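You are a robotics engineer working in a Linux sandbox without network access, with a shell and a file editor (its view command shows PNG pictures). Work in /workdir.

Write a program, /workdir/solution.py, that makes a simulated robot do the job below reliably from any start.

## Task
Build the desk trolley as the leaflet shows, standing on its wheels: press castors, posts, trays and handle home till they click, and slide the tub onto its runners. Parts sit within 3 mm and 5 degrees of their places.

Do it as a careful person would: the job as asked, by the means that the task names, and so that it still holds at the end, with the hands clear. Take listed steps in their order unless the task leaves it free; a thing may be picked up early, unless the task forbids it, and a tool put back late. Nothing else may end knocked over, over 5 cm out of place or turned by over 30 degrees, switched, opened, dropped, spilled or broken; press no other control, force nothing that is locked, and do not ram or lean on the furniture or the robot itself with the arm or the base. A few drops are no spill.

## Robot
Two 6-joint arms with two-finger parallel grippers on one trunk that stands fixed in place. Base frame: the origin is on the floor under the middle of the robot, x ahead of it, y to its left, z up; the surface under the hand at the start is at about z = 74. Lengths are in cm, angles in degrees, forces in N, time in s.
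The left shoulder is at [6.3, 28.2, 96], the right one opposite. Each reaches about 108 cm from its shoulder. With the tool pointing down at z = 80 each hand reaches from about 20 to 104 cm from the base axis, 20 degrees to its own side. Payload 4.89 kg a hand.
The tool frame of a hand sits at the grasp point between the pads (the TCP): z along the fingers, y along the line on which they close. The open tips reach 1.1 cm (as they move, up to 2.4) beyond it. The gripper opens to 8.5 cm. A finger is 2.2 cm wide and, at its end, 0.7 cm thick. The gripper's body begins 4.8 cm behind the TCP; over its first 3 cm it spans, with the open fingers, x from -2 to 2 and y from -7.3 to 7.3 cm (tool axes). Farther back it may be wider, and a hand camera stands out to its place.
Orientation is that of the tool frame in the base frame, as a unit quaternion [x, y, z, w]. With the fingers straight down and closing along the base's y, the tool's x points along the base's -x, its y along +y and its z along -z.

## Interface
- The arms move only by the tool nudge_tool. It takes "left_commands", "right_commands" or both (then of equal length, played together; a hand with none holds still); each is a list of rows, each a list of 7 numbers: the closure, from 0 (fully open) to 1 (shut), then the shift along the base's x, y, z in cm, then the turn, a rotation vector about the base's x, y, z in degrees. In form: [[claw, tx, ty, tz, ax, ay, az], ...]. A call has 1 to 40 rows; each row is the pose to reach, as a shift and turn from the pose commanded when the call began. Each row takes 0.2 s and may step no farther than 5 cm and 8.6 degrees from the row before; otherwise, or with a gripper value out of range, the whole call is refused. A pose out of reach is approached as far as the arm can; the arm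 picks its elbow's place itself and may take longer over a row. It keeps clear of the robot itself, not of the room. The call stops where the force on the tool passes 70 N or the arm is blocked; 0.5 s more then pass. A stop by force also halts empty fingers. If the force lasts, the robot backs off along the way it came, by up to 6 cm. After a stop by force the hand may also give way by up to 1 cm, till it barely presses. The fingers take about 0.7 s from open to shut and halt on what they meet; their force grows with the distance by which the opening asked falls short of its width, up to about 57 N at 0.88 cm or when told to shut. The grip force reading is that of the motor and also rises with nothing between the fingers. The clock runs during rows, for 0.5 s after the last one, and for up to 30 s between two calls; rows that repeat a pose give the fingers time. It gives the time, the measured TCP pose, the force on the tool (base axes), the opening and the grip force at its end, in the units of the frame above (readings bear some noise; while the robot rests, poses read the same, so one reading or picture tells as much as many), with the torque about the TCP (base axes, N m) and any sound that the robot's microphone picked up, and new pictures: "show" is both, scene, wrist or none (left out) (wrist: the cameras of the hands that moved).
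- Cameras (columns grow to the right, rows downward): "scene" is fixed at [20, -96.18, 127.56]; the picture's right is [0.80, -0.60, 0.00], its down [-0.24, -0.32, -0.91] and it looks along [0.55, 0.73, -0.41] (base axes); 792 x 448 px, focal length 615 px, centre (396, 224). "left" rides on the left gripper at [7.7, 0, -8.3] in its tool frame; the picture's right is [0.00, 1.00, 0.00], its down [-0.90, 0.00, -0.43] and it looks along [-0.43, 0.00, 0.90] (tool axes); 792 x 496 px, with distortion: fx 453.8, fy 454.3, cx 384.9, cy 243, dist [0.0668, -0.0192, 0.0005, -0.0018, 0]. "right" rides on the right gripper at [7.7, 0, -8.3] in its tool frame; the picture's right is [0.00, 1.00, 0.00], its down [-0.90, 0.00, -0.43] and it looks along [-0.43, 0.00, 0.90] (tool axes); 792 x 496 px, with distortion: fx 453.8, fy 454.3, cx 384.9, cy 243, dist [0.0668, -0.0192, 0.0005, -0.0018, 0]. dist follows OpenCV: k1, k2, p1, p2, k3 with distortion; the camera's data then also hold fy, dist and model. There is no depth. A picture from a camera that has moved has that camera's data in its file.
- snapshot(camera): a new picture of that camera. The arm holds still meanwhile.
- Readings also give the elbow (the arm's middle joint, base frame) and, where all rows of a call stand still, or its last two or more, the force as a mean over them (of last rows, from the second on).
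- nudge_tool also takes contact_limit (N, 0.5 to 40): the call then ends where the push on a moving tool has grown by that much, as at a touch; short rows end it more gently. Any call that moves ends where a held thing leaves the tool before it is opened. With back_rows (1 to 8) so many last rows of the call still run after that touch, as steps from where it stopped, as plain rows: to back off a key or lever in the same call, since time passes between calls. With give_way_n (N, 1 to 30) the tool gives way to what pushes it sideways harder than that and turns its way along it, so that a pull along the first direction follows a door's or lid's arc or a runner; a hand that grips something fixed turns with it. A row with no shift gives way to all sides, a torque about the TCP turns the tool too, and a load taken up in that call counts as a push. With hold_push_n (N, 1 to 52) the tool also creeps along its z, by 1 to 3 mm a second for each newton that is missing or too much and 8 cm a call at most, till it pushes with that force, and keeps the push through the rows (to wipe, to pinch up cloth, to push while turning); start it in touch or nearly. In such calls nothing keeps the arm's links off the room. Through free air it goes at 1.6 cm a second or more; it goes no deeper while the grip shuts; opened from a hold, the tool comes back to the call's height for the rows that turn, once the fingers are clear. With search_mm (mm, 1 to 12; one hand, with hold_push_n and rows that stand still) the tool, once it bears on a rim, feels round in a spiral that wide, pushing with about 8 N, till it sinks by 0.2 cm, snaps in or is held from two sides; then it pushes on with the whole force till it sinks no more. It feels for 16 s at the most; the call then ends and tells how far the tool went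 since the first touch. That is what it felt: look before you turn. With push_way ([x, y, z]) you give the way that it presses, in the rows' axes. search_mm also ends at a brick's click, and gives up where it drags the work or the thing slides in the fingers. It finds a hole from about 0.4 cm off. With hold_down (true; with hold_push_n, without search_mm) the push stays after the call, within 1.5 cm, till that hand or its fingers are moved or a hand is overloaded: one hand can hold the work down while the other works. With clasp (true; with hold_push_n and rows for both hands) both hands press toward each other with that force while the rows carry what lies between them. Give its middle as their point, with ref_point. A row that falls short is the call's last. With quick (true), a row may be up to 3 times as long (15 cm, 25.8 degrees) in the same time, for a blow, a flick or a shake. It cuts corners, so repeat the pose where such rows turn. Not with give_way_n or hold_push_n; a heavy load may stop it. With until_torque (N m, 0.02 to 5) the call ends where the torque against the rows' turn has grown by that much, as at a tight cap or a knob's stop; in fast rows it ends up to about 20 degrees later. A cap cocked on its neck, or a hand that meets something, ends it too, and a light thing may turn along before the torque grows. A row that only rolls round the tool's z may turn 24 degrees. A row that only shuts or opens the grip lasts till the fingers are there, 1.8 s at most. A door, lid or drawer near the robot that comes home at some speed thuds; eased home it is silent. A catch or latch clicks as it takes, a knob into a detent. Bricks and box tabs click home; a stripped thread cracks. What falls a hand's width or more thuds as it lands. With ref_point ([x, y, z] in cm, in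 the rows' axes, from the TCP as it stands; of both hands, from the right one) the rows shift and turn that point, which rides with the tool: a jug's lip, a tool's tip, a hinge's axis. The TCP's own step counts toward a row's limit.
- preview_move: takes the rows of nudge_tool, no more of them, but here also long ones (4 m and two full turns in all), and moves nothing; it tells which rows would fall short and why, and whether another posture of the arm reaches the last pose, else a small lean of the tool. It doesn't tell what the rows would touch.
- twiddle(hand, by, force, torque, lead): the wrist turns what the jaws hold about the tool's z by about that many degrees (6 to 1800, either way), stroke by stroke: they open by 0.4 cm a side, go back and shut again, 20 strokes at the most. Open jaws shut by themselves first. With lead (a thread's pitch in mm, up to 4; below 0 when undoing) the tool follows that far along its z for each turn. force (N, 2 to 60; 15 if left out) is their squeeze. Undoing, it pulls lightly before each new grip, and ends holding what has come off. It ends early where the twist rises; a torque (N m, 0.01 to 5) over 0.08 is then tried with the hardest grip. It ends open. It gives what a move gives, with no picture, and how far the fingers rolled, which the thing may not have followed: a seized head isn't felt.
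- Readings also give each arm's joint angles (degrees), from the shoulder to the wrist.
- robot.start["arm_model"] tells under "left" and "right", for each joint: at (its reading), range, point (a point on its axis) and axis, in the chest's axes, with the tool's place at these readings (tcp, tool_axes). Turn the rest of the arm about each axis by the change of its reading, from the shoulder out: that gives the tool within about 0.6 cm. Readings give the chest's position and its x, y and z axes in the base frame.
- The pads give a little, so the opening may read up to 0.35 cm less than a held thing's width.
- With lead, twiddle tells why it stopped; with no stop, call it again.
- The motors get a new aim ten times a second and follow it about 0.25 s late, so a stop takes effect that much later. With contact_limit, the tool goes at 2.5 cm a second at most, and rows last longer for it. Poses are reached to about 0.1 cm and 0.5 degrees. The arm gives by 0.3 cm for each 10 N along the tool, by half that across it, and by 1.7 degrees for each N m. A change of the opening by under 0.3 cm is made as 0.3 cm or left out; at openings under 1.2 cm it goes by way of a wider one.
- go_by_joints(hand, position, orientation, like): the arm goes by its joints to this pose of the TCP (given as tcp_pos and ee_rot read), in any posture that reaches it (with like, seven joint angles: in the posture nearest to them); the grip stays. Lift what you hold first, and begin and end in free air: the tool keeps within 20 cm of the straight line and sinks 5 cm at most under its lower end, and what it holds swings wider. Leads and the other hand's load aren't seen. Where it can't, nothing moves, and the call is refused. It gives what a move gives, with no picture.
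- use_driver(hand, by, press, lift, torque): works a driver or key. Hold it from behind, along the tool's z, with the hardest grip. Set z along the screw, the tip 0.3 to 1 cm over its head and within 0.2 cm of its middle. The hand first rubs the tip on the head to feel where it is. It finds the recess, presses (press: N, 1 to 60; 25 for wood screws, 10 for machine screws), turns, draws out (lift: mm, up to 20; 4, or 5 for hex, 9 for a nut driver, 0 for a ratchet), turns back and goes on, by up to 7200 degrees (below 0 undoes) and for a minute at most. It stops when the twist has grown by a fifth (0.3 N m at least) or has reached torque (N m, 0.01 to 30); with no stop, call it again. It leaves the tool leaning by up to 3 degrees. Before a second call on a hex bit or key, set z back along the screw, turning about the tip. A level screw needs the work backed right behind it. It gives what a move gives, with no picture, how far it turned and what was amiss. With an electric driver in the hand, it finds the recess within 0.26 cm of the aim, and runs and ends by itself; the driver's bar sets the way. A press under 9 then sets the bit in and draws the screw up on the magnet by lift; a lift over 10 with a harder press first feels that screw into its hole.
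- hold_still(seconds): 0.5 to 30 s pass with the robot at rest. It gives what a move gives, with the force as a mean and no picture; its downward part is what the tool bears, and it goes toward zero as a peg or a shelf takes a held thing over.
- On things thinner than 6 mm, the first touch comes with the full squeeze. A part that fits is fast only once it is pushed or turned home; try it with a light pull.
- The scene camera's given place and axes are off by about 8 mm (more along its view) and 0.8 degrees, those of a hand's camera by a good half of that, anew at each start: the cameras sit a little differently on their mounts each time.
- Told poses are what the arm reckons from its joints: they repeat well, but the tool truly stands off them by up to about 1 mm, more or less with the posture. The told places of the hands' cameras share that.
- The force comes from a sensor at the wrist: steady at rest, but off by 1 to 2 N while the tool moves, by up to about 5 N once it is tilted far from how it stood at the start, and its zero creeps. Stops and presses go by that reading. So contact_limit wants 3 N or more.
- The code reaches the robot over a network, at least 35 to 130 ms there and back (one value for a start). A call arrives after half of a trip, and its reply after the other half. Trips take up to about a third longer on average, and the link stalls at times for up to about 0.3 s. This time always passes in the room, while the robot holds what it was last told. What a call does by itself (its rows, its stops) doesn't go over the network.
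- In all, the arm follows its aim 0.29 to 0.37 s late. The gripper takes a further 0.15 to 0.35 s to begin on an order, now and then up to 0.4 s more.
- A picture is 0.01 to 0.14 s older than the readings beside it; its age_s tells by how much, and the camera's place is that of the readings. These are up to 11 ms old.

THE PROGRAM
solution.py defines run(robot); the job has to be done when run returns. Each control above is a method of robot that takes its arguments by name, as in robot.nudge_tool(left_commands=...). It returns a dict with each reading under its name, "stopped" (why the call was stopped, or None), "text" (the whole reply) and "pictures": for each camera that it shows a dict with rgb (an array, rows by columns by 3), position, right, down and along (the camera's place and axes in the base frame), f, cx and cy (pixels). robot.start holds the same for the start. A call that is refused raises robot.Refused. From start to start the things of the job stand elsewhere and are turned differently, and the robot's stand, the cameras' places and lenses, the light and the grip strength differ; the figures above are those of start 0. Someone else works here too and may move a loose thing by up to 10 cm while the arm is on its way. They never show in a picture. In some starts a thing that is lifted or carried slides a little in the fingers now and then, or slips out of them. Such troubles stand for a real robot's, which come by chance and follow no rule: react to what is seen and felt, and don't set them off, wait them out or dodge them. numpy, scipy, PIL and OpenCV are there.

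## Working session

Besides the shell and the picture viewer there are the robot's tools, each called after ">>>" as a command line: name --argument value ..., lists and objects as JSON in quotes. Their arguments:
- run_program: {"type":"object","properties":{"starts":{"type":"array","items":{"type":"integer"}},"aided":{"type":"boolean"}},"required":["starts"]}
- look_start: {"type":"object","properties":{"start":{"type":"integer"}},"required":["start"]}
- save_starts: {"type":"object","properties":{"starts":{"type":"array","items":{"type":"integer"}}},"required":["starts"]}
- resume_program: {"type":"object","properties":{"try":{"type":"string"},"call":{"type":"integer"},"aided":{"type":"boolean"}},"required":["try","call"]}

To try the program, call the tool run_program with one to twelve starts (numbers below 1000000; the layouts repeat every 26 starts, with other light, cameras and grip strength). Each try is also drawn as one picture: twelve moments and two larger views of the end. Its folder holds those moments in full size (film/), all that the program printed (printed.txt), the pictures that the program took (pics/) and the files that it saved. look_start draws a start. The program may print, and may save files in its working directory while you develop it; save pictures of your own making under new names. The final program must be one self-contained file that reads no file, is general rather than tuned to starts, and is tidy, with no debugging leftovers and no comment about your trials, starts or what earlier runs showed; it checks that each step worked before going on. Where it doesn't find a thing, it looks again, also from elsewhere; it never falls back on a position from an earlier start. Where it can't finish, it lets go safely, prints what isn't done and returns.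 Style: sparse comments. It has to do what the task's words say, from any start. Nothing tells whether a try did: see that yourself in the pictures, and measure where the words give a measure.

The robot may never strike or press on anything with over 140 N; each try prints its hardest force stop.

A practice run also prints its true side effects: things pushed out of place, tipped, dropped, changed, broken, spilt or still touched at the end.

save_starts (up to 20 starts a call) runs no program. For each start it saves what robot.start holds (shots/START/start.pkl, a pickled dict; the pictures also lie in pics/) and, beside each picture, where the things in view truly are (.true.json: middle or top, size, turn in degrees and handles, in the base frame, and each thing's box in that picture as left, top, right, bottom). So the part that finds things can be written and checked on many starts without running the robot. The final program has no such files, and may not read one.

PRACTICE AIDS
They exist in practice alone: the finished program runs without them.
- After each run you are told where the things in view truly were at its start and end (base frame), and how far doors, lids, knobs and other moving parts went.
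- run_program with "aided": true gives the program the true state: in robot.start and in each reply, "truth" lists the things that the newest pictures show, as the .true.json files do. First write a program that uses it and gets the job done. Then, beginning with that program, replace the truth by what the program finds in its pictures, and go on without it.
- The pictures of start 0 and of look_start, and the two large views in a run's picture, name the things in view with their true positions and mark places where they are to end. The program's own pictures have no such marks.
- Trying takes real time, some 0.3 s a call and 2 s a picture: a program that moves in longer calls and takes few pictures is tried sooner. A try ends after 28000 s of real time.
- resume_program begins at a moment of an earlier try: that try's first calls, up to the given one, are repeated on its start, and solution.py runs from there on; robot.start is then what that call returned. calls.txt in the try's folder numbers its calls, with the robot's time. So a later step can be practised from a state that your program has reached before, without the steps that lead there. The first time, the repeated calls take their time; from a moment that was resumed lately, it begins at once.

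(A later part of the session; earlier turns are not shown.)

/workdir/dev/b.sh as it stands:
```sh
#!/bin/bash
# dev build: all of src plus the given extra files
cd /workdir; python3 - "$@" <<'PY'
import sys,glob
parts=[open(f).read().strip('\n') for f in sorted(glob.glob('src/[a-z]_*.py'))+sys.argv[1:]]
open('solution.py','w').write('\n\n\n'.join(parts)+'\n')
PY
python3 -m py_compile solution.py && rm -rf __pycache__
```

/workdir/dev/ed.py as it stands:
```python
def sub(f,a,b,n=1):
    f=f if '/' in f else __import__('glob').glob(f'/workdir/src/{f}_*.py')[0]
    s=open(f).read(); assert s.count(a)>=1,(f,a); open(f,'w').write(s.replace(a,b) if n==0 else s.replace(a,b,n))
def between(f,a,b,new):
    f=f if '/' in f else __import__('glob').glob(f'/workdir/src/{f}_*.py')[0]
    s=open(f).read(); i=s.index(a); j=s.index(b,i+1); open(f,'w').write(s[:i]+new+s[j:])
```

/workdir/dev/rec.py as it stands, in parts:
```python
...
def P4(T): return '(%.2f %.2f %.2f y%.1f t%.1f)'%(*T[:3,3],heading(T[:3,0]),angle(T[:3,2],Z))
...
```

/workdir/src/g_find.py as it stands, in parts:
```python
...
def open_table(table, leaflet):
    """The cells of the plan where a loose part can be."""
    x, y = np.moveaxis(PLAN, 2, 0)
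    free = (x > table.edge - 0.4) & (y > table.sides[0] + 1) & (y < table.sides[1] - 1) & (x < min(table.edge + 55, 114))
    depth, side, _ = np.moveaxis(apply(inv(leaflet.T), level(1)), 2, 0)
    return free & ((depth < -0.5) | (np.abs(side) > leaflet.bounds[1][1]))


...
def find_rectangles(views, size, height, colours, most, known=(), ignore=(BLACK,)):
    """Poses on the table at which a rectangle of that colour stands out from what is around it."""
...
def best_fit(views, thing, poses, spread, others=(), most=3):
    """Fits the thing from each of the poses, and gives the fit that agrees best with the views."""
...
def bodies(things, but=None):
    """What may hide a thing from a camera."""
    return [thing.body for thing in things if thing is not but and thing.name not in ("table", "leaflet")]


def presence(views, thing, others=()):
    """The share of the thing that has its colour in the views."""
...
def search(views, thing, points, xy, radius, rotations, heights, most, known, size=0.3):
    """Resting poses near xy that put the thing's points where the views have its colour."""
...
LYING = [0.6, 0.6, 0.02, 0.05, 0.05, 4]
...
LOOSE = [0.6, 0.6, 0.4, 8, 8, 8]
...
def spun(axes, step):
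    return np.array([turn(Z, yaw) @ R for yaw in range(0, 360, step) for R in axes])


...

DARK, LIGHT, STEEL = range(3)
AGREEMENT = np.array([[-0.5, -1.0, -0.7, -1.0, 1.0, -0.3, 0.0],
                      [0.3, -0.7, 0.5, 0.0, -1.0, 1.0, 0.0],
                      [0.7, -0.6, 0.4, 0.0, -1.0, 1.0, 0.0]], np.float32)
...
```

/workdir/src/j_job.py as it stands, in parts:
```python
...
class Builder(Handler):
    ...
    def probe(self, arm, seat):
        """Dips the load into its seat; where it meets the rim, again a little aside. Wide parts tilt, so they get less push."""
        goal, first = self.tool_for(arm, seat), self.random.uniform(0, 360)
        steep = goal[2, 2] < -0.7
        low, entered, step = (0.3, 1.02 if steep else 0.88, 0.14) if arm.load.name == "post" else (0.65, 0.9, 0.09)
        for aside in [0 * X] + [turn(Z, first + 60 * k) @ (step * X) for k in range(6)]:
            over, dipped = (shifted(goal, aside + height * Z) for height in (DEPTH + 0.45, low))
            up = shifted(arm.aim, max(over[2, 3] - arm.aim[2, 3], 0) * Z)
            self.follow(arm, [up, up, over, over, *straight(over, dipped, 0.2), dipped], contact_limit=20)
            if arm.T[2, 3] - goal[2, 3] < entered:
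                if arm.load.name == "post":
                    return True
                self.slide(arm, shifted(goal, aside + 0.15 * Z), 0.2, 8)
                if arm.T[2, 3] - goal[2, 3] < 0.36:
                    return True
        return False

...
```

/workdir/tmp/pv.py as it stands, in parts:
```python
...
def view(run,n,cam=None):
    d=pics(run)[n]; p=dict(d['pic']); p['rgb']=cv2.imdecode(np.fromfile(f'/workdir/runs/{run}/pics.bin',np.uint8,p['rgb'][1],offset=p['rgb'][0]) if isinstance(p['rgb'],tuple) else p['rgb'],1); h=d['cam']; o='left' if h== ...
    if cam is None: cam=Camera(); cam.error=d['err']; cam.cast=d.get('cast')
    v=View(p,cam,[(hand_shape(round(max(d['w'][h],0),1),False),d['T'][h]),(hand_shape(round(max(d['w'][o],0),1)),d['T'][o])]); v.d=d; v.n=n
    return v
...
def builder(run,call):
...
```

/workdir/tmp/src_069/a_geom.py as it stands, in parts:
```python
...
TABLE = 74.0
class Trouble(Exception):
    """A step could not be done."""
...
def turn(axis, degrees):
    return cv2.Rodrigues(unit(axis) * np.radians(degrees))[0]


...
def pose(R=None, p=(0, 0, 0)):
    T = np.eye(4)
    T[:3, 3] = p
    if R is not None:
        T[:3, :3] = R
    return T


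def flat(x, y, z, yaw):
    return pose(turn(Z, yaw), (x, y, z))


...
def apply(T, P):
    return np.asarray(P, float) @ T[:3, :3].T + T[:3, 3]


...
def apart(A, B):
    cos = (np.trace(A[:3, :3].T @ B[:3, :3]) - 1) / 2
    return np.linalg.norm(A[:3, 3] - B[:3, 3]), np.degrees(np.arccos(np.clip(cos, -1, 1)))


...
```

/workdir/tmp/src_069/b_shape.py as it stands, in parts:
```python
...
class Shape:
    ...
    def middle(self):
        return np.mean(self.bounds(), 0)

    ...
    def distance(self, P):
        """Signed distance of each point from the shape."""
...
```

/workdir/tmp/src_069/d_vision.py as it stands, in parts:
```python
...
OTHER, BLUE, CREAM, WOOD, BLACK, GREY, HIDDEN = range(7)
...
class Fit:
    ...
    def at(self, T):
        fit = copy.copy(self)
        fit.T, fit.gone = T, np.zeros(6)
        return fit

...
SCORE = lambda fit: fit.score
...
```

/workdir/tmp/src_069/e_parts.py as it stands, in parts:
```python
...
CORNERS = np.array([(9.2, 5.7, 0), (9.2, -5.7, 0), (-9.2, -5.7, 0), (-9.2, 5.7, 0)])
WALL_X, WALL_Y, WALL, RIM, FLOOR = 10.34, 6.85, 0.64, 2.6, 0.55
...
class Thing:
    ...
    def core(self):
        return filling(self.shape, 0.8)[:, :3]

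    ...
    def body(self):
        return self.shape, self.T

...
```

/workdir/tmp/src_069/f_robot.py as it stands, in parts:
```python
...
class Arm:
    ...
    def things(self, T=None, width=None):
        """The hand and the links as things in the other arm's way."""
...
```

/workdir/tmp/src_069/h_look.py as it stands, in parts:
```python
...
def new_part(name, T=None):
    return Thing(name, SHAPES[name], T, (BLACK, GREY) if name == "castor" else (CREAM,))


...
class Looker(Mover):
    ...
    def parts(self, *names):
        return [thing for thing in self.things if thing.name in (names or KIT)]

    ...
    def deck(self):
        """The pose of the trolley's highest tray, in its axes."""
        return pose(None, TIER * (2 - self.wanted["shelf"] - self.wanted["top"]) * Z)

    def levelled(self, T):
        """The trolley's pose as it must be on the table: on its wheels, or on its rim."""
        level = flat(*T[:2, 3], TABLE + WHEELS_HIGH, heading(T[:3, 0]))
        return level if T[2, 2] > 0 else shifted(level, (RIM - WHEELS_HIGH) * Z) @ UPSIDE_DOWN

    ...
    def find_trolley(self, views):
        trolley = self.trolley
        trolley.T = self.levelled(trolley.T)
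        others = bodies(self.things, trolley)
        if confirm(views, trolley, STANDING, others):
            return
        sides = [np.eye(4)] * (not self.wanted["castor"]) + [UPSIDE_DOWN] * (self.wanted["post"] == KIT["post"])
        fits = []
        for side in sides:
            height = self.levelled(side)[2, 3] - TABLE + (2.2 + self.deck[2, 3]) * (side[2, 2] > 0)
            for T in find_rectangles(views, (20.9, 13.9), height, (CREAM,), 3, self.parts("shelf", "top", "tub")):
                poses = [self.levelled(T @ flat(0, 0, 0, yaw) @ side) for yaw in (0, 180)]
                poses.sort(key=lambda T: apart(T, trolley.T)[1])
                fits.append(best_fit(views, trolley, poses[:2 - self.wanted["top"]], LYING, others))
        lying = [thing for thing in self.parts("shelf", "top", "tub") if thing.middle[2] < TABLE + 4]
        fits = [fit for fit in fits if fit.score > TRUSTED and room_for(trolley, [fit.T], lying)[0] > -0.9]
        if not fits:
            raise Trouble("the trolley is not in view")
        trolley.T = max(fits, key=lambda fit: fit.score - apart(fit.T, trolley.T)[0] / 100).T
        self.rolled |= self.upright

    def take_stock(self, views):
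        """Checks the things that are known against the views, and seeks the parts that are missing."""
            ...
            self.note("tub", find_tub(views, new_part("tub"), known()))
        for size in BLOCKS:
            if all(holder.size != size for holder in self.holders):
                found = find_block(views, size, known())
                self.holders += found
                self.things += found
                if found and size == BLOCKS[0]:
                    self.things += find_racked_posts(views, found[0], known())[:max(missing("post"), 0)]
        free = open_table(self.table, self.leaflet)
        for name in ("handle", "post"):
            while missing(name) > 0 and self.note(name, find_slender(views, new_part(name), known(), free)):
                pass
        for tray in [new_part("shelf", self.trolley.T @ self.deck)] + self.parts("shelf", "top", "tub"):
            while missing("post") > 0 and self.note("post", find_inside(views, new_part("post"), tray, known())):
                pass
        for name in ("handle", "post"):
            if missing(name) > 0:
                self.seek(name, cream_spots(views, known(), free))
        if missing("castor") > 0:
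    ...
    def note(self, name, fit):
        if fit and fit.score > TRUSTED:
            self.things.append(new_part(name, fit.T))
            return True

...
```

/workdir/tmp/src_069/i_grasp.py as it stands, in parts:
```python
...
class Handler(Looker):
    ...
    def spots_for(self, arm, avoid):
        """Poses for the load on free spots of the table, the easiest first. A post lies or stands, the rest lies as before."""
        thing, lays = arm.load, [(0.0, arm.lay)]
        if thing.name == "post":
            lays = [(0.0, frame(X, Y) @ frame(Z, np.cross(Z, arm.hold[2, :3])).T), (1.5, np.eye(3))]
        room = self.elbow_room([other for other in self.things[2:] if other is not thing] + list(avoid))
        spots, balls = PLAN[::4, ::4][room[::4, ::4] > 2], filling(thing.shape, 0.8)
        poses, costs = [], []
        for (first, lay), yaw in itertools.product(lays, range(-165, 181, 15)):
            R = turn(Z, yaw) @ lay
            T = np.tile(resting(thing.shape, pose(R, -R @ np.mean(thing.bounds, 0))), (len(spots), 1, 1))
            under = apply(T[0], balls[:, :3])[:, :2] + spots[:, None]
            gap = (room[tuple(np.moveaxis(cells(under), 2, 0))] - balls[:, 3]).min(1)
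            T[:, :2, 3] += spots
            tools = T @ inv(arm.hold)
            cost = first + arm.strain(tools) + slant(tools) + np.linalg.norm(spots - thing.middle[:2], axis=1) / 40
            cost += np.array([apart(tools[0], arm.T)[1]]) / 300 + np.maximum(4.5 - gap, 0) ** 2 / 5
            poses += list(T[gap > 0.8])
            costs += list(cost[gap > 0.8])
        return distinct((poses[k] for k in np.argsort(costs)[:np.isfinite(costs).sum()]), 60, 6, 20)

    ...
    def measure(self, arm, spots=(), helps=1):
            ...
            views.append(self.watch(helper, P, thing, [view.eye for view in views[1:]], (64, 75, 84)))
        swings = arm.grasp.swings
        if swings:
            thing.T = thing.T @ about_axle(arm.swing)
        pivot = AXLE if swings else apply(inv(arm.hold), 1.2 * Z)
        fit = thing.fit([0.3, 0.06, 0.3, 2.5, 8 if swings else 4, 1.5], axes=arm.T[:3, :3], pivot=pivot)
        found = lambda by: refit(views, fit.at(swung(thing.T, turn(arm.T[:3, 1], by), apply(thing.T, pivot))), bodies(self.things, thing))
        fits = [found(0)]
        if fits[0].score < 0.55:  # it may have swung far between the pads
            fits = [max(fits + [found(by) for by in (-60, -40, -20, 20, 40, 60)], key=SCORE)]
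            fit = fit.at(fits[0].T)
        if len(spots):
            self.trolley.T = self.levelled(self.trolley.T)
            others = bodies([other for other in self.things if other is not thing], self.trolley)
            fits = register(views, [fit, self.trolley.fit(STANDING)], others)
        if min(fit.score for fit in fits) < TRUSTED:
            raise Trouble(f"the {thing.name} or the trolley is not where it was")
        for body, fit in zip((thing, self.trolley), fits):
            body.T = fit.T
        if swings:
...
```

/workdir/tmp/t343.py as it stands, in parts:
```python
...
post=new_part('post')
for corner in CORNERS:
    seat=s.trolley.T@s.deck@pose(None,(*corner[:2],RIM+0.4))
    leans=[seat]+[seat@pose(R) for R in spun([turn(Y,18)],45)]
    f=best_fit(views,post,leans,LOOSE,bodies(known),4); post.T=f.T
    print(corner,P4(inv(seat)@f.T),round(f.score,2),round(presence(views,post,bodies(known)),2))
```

```bash
cd /workdir; PYTHONPATH=dev python3 - <<'E'
from ed import *
sub('j','''        steep = goal[2, 2] < -0.7
        low, entered, step = (0.3, 1.02 if steep else 0.88, 0.14) if''','''        low, entered, step = (0.3, 0.9, 0.14) if''')
sub('j','''        low, entered, step = (0.3, 0.9, 0.14) if arm.load.name == "post" else (0.65, 0.9, 0.09)''','''        low, step = (0.3, 0.14) if arm.load.name == "post" else (0.65, 0.09)''')
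sub('j','''goal[2, 3] < entered:''','''goal[2, 3] < 0.9:''')
sub('i','''        if fits[0].score < 0.55:  # it may have swung far between the pads
            fits = [max(fits + [found(by) for by in (-60, -40, -20, 20, 40, 60)], key=SCORE)]
            fit = fit.at(fits[0].T)
''','''        if fits[0].score < 0.55 and thing.name != "castor":  # it may have swung far between the pads
            best = max((found(by) for by in (-60, -40, -20, 20, 40, 60)), key=SCORE)
            if best.score > fits[0].score + 0.1:
                fits, fit = [best], fit.at(best.T)
''')
sub('g','''

DARK, LIGHT, STEEL = range(3)''','''

def find_in_socket(views, post, seat, known):
    """A post that stands or leans in a socket that should be empty."""
    if min(thing.distance(apply(seat, [4 * Z]))[0] for thing in known) > 1:
        fit = best_fit(views, post, [seat] + [seat @ pose(R) for R in spun([turn(Y, 18)], 45)], LOOSE, bodies(known), 4)
        post.T = fit.T
        return fit if presence(views, post, bodies(known)) > 0.85 else None


DARK, LIGHT, STEEL = range(3)''')
sub('h','''        free = open_table(self.table, self.leaflet)
        for name in ("handle", "post"):
            while''','''        for corner in CORNERS:
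            if missing("post") > 0 and self.upright:
                seat = self.trolley.T @ self.deck @ pose(None, corner + (RIM + 0.4) * Z)
                self.note("post", find_in_socket(views, new_part("post"), seat, known()))
        free = open_table(self.table, self.leaflet)
        for name in ("handle", "post"):
            while''')
between('h','''        fits = []
        for side in sides:''','''        lying = [thing''','''        trays, body, fits = self.parts("shelf", "top", "tub"), trolley.core[trolley.core[:, 2] > 0], []
        for side in sides:
            height = self.levelled(side)[2, 3] - TABLE + (2.2 + self.deck[2, 3]) * (side[2, 2] > 0)
            spots = [T @ side for T in find_rectangles(views, (20.9, 13.9), height, (CREAM,), 3, trays)]
            spots += search(views, trolley, body[::2], trolley.middle[:2], 22, spun([side[:3, :3]], 5)[:36], (0,), 2, trays, 0.6)
            for T in spots:
                poses = [self.levelled(T @ flat(0, 0, 0, yaw)) for yaw in (0, 180)]
                poses.sort(key=lambda T: apart(T, trolley.T)[1])
                fits.append(best_fit(views, trolley, poses[:2 - self.wanted["top"]], LYING, others))
''')
sub('h','''lying = [thing for thing in self.parts("shelf", "top", "tub") if''','''lying = [thing for thing in trays if''')
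sub('i','''            cost += np.array([apart(tools[0], arm.T)[1]]) / 300 + np.maximum(4.5 - gap, 0) ** 2 / 5
''','''            cost += apart(tools[0], arm.T)[1] / 300 + np.maximum(4.5 - gap, 0) ** 2 / 5 + self.whim * self.random.random()
''')
E
grep -n "def find_trolley" -A24 src/h_look.py; cd runs/069_start340; grep -nE '== step|!!|travel|SHORT|TEXT|thud' log.txt | cut -c1-220
```

```text
112:    def find_trolley(self, views):
113-        trolley = self.trolley
114-        trolley.T = self.levelled(trolley.T)
115-        others = bodies(self.things, trolley)
116-        if confirm(views, trolley, STANDING, others):
117-            return
118-        sides = [np.eye(4)] * (not self.wanted["castor"]) + [UPSIDE_DOWN] * (self.wanted["post"] == KIT["post"])
119-        trays, body, fits = self.parts("shelf", "top", "tub"), trolley.core[trolley.core[:, 2] > 0], []
120-        for side in sides:
121-            height = self.levelled(side)[2, 3] - TABLE + (2.2 + self.deck[2, 3]) * (side[2, 2] > 0)
122-            spots = [T @ side for T in find_rectangles(views, (20.9, 13.9), height, (CREAM,), 3, trays)]
123-            spots += search(views, trolley, body[::2], trolley.middle[:2], 22, spun([side[:3, :3]], 5)[:36], (0,), 2, trays, 0.6)
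124-            for T in spots:
125-                poses = [self.levelled(T @ flat(0, 0, 0, yaw)) for yaw in (0, 180)]
126-                poses.sort(key=lambda T: apart(T, trolley.T)[1])
127-                fits.append(best_fit(views, trolley, poses[:2 - self.wanted["top"]], LYING, others))
128-        lying = [thing for thing in trays if thing.middle[2] < TABLE + 4]
129-        fits = [fit for fit in fits if fit.score > TRUSTED and room_for(trolley, [fit.T], lying)[0] > -0.9]
130-        if not fits:
131-            raise Trouble("the trolley is not in view")
132-        trolley.T = max(fits, key=lambda fit: fit.score - apart(fit.T, trolley.T)[0] / 100).T
133-        self.rolled |= self.upright
134-
135-    def take_stock(self, views):
136-        """Checks the things that are known against the views, and seeks the parts that are missing."""
2:[53 p25 30s] == step 1 wall 245
11:[94 p31 35s] == step 2 wall 360
20:[135 p37 40s] == step 3 wall 448
23:[145 p41 44s] !! approach there is no room for the fingers at the castor pics [40] scores [0.75]
28:[181 p57 58s] !! approach there is no room for the fingers at the castor pics [56] scores [0.75]
39:[245 p75 73s] == step 4 wall 715
55:[309 p85 80s] == step 5 wall 863
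78:[372 p91 83s] == step 6 wall 1007
88:[400 p94 84s] == step 7 wall 1051
98:[427 p97 86s] == step 8 wall 1091
108:[457 p100 87s] == step 9 wall 1137
118:[488 p103 89s] == step 10 wall 1186
140:[568 p113 94s] == step 11 wall 1336
150:[598 p116 95s] == step 12 wall 1388
160:[625 p119 96s] == step 13 wall 1433
170:[654 p122 97s] == step 14 wall 1480
180:[681 p125 98s] == step 15 wall 1526
186:[693 p126 100s]    travel right (88.71 -52.85 82.61 y-89.9 t175.0) -> (77.86 -22.74 106.13 y-88.5 t174.9) [-3.21  3.  ] other (75.81 -6.87 107.66 y112.8 t148.5)
187:[693 p126 100s] !! insert the top slipped out of the fingers pics [125] scores [0.75]
195:[734 p139 105s]    heard: thud
196:[734 p139 105s]    travel right (88.99 -52.57 82.62 y-90.4 t174.9) -> (77.90 -22.68 106.15 y-89.3 t175.3) [-3.63  3.  ] other (80.02 -0.54 105.06 y165.6 t176.1)
197:[734 p139 105s] !! insert the top slipped out of the fingers pics [138] scores [0.75]
213:[813 p158 114s] == step 16 wall 1721
219:[843 p165 119s]    travel right (82.76 -11.69 111.64 y-179.4 t165.6) -> (82.95 -11.32 111.85 y-179.4 t178.8) [  1.34 -99.  ] other (45.95 45.95 103.99 y170.0 t170.2)
220:[843 p165 119s] !! insert there is no free way for the arm pics [162, 163, 164] scores [0.68, 0.73]
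231:[902 p184 127s] !! hand_over there is no room to pass the handle on pics [183] scores [0.8]
259:[1036 p215 138s] == step 17 wall 2097
269:[1087 p222 143s] == step 18 wall 2241
```

```bash
cd /workdir/runs/069_start340; sed -n '20,38p;180,258p' log.txt | cut -c1-260; cd ../069_start347;  grep -nE -B7 -A3 '!!' log.txt | cut -c1-240
```

```text
[135 p37 40s] == step 3 wall 448
[135 p37 40s] mount_castor [9.2 5.7 0. ]
[143 p40 44s]    inspect -> castor(99.01 -23.42 74.94 y171.5 t50.9) pics [37, 39, 38] scores [0.72]
[145 p41 44s] !! approach there is no room for the fingers at the castor pics [40] scores [0.75]
[145 p41 44s] recover
[171 p53 54s]    take_stock -> base(86.63 -21.53 76.61 y89.8 t179.9) shelf(93.02 21.54 73.99 y78.7 t0.0) top(95.17 -52.93 75.11 y89.9 t0.0) tub(73.98 -60.96 74.02 y110.6 t0.0) handle(80.75 -6.80 75.50 y109.6 t50.8) castor(85.56 -45.52 75.08 y88.4 t53.2) castor
[171 p53 54s] mount_castor [9.2 5.7 0. ]
[178 p56 58s]    inspect -> castor(99.01 -23.45 74.98 y171.8 t51.6) pics [53, 54, 55] scores [0.72]
[181 p57 58s] !! approach there is no room for the fingers at the castor pics [56] scores [0.75]
[181 p57 58s] recover
[207 p69 69s]    take_stock -> base(86.65 -21.54 76.61 y89.8 t179.9) shelf(93.05 21.53 73.99 y78.7 t0.1) top(95.16 -52.93 75.11 y89.9 t0.0) tub(73.98 -60.94 74.07 y110.6 t0.1) handle(80.76 -6.79 75.50 y109.6 t50.8) castor(85.56 -45.51 75.06 y86.3 t51.9) castor
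[207 p69 69s] mount_castor [9.2 5.7 0. ]
[214 p72 72s]    inspect -> castor(99.04 -23.44 74.97 y172.1 t51.9) pics [69, 70, 71] scores [0.73]
[221 p73 72s]    approach -> right castor(99.09 -23.40 74.89 y172.4 t50.7) G(w2.7 o4.2 c-0.00) tool (96.73 -23.15 77.02 y173.3 t177.2) pics [72] scores [0.75]
[223 p73 72s]    close -> 2.73
[231 p75 73s]    measure -> castor(92.64 -12.24 81.24 y45.7 t0.6) base(86.66 -21.52 76.57 y89.6 t179.9) hold [-1.07  0.03  3.49] swing -25.7 pics [73, 74] scores [0.77, 0.86]
[239 p75 73s]    insert -> [-0.03 -0.    0.16] [ 0.4 -0.2  0.9] tool (92.63 -11.98 81.66 y44.1 t169.5)
[242 p75 73s]    heard: snap
[242 p75 73s]    relax (92.72 -11.95 81.54 y44.0 t169.1) [-0.2 -0.8 15. ] True
[681 p125 98s] == step 15 wall 1526
[681 p125 98s] mount_tray top 2
[681 p125 99s]    inspect -> top(95.16 -52.93 75.11 y89.9 t0.0) pics [123, 124] scores [0.68, 0.81]
[689 p126 99s]    approach -> right top(95.22 -53.02 75.08 y90.1 t0.3) G(w0.6 o3.0 c0.29) tool (88.65 -52.85 78.65 y-89.5 t174.6) pics [125] scores [0.75]
[691 p126 99s]    close -> 0.63
[693 p126 100s]    STOP row 5 (right hand): the held th [87.74, -52.7, 95.99] [-0.4, 0.3, 0.3]
[693 p126 100s]    travel right (88.71 -52.85 82.61 y-89.9 t175.0) -> (77.86 -22.74 106.13 y-88.5 t174.9) [-3.21  3.  ] other (75.81 -6.87 107.66 y112.8 t148.5)
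[693 p126 100s] !! insert the top slipped out of the fingers pics [125] scores [0.75]
[693 p126 100s] recover
[723 p138 104s]    take_stock -> base(84.49 -22.75 79.13 y-89.1 t0.0) tub(73.99 -60.93 74.08 y110.6 t0.1) handle(80.76 -6.80 75.51 y109.6 t50.8) top(95.46 -52.71 75.10 y89.5 t0.0) 3 0
[723 p138 104s] mount_tray top 2
[723 p138 104s]    inspect -> top(95.46 -52.71 75.10 y89.5 t0.0) pics [130, 129, 128] scores [0.72]
[730 p139 104s]    approach -> right top(95.50 -52.80 75.10 y89.6 t0.2) G(w0.6 o3.0 c0.29) tool (88.92 -52.56 78.61 y-90.6 t175.2) pics [138] scores [0.75]
[732 p139 104s]    close -> 0.63
[734 p139 105s]    STOP row 6 (right hand): the held th [87.79, -52.41, 97.95] [-0.9, 0.1, 0.1]
[734 p139 105s]    heard: thud
[734 p139 105s]    travel right (88.99 -52.57 82.62 y-90.4 t174.9) -> (77.90 -22.68 106.15 y-89.3 t175.3) [-3.63  3.  ] other (80.02 -0.54 105.06 y165.6 t176.1)
[734 p139 105s] !! insert the top slipped out of the fingers pics [138] scores [0.75]
[734 p139 105s] recover
[763 p151 109s]    take_stock -> base(84.49 -22.74 79.10 y-89.1 t0.0) tub(73.94 -60.89 74.12 y110.5 t0.1) handle(80.75 -6.79 75.51 y109.5 t50.8) top(95.00 -52.78 75.11 y90.7 t0.0) 3 0
[763 p151 109s] mount_tray top 2
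[763 p151 109s]    inspect -> top(95.00 -52.78 75.11 y90.7 t0.0) pics [142, 143, 141] scores [0.7]
[770 p152 110s]    approach -> right top(95.01 -52.80 75.07 y90.6 t0.2) G(w0.6 o3.0 c0.33) tool (88.49 -55.71 78.46 y-89.6 t170.2) pics [151] scores [0.78]
[772 p152 110s]    close -> 0.63
[783 p155 112s]    measure -> top(84.48 -22.75 102.56 y90.3 t0.1) base(84.37 -22.74 79.06 y-89.5 t0.1) hold [-2.24 -6.55  3.84]  pics [152, 153, 154] scores [0.66, 0.78]
[788 p155 112s]    dip [ 0.01 -0.02  0.74] [1.  0.5 2.5]
[789 p155 112s]    insert -> [-0.   -0.03  0.17] [1.1 0.4 1.4] tool (77.84 -25.70 102.82 y-89.6 t170.3)
[789 p155 112s]    relax (77.84 -25.70 102.82 y-89.6 t170.3) [1.1 0.4 1.4] False
[796 p157 113s]    lay_in -> (0.01 -0.00 0.14 y-0.2 t0.3) pics [155, 156] scores [0.68, 0.8]
[796 p157 113s] poke top(84.36 -22.74 99.49 y90.4 t0.3) [0.   0.   0.55]
[803 p158 114s]    approach -> right top(84.39 -22.81 99.43 y90.3 t0.2) G(w0.0 o0.0 c0.00) tool (84.37 -22.83 103.02 y-135.0 t179.9) pics [157] scores [0.79]
[811 p158 114s]    heard: snap
[811 p158 114s]    relax (84.40 -22.83 102.09 y-134.4 t179.4) [-0.3 -0.2 32.4] True
[813 p158 114s] == step 16 wall 1721
[813 p158 114s] mount_handle
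[823 p161 115s]    inspect -> handle(80.76 -6.79 75.50 y109.6 t50.8) pics [160, 159, 158] scores [0.75]
[830 p162 115s]    approach -> right handle(80.74 -6.73 75.59 y109.4 t50.8) G(w1.6 o3.4 c0.47) tool (77.59 -1.33 78.17 y-162.6 t144.3) pics [161] scores [0.77]
[832 p162 115s]    close -> 1.61
[842 p165 119s]    measure -> handle(84.18 -12.48 104.66 y90.6 t13.0) base(84.38 -22.92 79.11 y90.5 t0.1) hold [-1.35 -2.51  6.58]  pics [162, 163, 164] scores [0.68, 0.73]
[843 p165 119s]    travel right (82.76 -11.69 111.64 y-179.4 t165.6) -> (82.95 -11.32 111.85 y-179.4 t178.8) [  1.34 -99.  ] other (45.95 45.95 103.99 y170.0 t170.2)
[843 p165 119s] !! insert there is no free way for the arm pics [162, 163, 164] scores [0.68, 0.73]
[843 p165 119s] recover
[849 p168 120s] put_aside right
[849 p168 121s] set_down right (97.29 -1.12 75.51 y154.4 t50.8)
[854 p168 122s]    relax (90.79 0.83 77.77 y-117.5 t129.9) [3.5 0.7 1.2] True
[886 p180 124s]    take_stock -> base(84.42 -22.86 79.11 y90.5 t0.1) tub(73.94 -60.89 74.14 y110.5 t0.2) handle(96.72 -0.77 75.50 y156.8 t50.7) 3 0
[886 p180 124s] mount_handle
[892 p183 125s]    inspect -> handle(97.53 -1.16 75.21 y153.7 t67.2) pics [181, 180, 182] scores [0.74]
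[899 p184 126s]    approach -> left handle(97.42 -1.10 75.23 y153.8 t66.8) G(w2.0 o3.4 c0.42) tool (93.32 -5.40 77.14 y154.0 t143.1) pics [183] scores [0.8]
[901 p184 126s]    close -> 2.03
[902 p184 126s] hand_over left  
[902 p184 127s] !! hand_over there is no room to pass the handle on pics [183] scores [0.8]
[902 p184 127s] recover
[910 p187 128s] put_aside left
[910 p187 128s] set_down left (97.38 -1.09 75.20 y153.8 t66.8)
[912 p187 128s]    STOP row 12 (left hand): touch; the  [93.35, -5.42, 77.15] [0.6, 1.9, 1.3]
[912 p187 128s]    relax (93.35 -5.42 77.15 y154.0 t143.1) [1.2 1.6 1.3] True
[945 p199 132s]    take_stock -> base(84.43 -22.89 79.10 y90.5 t0.1) tub(73.94 -60.90 74.15 y110.6 t0.2) handle(97.61 -1.12 75.20 y154.2 t66.8) 3 0
[945 p199 132s] mount_handle
[955 p202 133s]    inspect -> handle(97.60 -1.12 75.20 y153.9 t66.8) pics [201, 200, 199] scores [0.79]
[965 p203 133s]    approach -> left handle(97.54 -1.06 75.23 y153.8 t66.8) G(w2.0 o3.4 c0.42) tool (98.46 4.78 77.09 y153.9 t143.6) pics [202] scores [0.78]
[967 p203 133s]    close -> 2.03
[968 p203 133s] hand_over left  
[973 p205 135s]    measure -> handle(77.98 25.04 84.31 y-126.0 t40.9) base(84.43 -22.89 79.10 y90.5 t0.1) hold [-0.47 -5.63  2.7 ]  pics [203, 204] scores [0.61]
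[980 p206 135s]    approach -> right handle(77.88 24.91 84.37 y-126.4 t40.4) G(w1.6 o3.4 c0.35) tool (74.62 20.90 87.96 y-41.3 t158.4) pics [205] scores [0.71]
[982 p206 135s]    close -> 1.57
[995 p209 136s]    measure -> handle(84.41 -13.62 105.20 y90.5 t0.4) base(84.39 -22.89 79.13 y90.4 t0.1) hold [-0.1  -3.52  5.28]  pics [206, 207, 208] scores [0.66, 0.76]
[999 p209 136s]    dip [-0.05  0.06  0.66] [-0.8  0.2 -0.4]
[1000 p209 136s]    insert -> [-0.1   0.07  0.28] [-0.4  0.6  2.7] tool (82.31 -11.48 107.88 y175.4 t155.2)
[1000 p209 136s]    relax (82.31 -11.48 107.88 y175.4 t155.2) [-0.4  0.6  2.7] False
[1008 p211 137s]    lay_in -> (0.07 0.03 0.22 y-0.2 t2.4) pics [209, 210] scores [0.74, 0.7]
[1008 p211 137s] steady right  
[1015 p212 138s]    approach -> right base(84.35 -22.72 79.12 y91.0 t0.1) G(w0.6 o3.0 c0.16) tool (84.18 -32.75 102.83 y-179.4 t169.7) pics [211] scores [0.79]
[1018 p213 138s]    close -> 0.63
[1019 p214 138s]    steady -> base(84.32 -22.74 79.12 y90.9 t0.2) pics [213] scores [0.75]
[1025 p215 138s]    approach -> left handle(84.16 -13.41 102.17 y90.7 t2.2) G(w1.6 o3.4 c0.12) tool (83.73 -11.02 107.86 y-173.8 t151.7) pics [214] scores [0.7]
[1027 p215 138s]    close -> 1.57
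[1030 p215 138s]    heard: snap
[1030 p215 138s]    relax (83.65 -11.20 107.67 y-173.5 t151.4) [ 0.7  4.  13.4] True
188-[651 p102 89s] mount_handle
189-[657 p105 90s]    inspect -> handle(95.67 18.69 75.80 y-42.0 t125.4) pics [104, 102, 103] scores [0.46]
190-[665 p106 90s]    approach -> left handle(95.67 18.56 75.84 y-42.3 t125.4) G(w2.0 o3.4 c0.26) tool (91.95 14.22 77.23 y-41.9 t170.4) pics [105] scores [0.55]
191-[667 p106 90s]    close -> 1.99
192-[668 p106 90s] hand_over left  
193-[669 p106 92s]    STOP row 6 (left hand): the held thi [86.08, 17.98, 82.97] [-0.3, 0.0, -1.0]
194-[669 p106 92s]    travel left (91.96 14.22 81.19 y-41.8 t170.4) -> (70.62 27.66 87.51 y-172.3 t159.2) [-0.99  3.  ] other (74.28 -6.48 108.01 y90.0 t179.4)
195:[669 p106 92s] !! hand_over the handle slipped out of the fingers pics [105] scores [0.55]
196-[669 p106 92s] recover
197-[701 p118 95s]    take_stock -> base(74.31 -6.41 79.07 y-90.5 t0.1) tub(65.51 -45.87 74.02 y58.0 t0.0) handle(91.49 21.14 76.45 y-49.4 t133.0) 3 0
198-[701 p118 95s] mount_handle
--
216-[778 p134 102s]    close -> 1.55
217-[784 p134 102s]    heard: snap
218-[784 p134 102s]    relax (74.14 -17.34 107.72 y-179.6 t168.7) [ -0.6 -12.3  32.9] True
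219-[790 p134 102s] == step 17 wall 1752
220-[790 p134 102s] hang_tub
221-[790 p134 102s]    inspect -> tub(65.51 -45.87 74.02 y58.0 t0.0) pics [133] scores [0.69]
222-[798 p135 103s]    approach -> right tub(65.44 -45.87 73.97 y57.8 t0.4) G(w0.6 o3.0 c0.32) tool (70.66 -48.70 78.83 y58.2 t170.1) pics [134] scores [0.79]
223:[801 p135 103s] !! close the fingers missed the tub pics [134] scores [0.79]
224-[801 p135 103s] recover
225-[835 p147 107s]    take_stock -> base(74.31 -6.35 79.08 y-89.9 t0.1) tub(67.89 -52.15 73.99 y57.9 t0.0) 3 0
226-[835 p147 107s] hang_tub
```

```bash
cd /workdir; dev/b.sh dev/rec.py; cd tmp; cat > t344.py <<'E'
from pv import *
run='069_start341'
s=builder(run,1063); s.inspect=lambda t: (_ for _ in ()).throw(Trouble('x'))
post=min(s.parts('post'),key=lambda t:math.dist(t.middle[:2],(66.1,33.8)))
post.T=flat(84.45,-14.80,91.77,30.1)
s.take_stock([view(run,n) for n in range(246,258)])
for t in s.things[2:]: print(t.name,P4(t.T))
for ns in ((264,265,266),(267,268,269)):
    s.find_trolley([view(run,n) for n in ns]); print(P4(s.trolley.T))
s=builder(run,55); s.find_trolley([view(run,n) for n in range(49,61)]); print(P4(s.trolley.T))
E
python3 t344.py
```

```text
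base (80.99 -6.27 79.07 y-71.8 t0.0)
top (93.69 -49.52 75.10 y-16.7 t0.3)
tub (69.79 -49.92 74.07 y83.6 t0.1)
holder (68.61 31.06 74.00 y83.5 t0.2)
post (71.41 33.22 75.80 y0.3 t0.0)
post (71.97 38.20 75.72 y0.7 t0.1)
post (66.62 38.86 75.84 y5.2 t0.1)
holder (69.48 -26.71 73.99 y90.1 t0.1)
holder (71.92 10.51 74.00 y-0.0 t0.0)
post (89.31 -13.08 92.08 y108.1 t21.4)
handle (102.24 15.41 76.44 y177.3 t133.1)
(83.35 -9.79 79.05 y-77.8 t0.0)
(92.58 -18.14 79.04 y-63.1 t0.0)
(87.35 -12.68 76.57 y100.3 t180.0)
```

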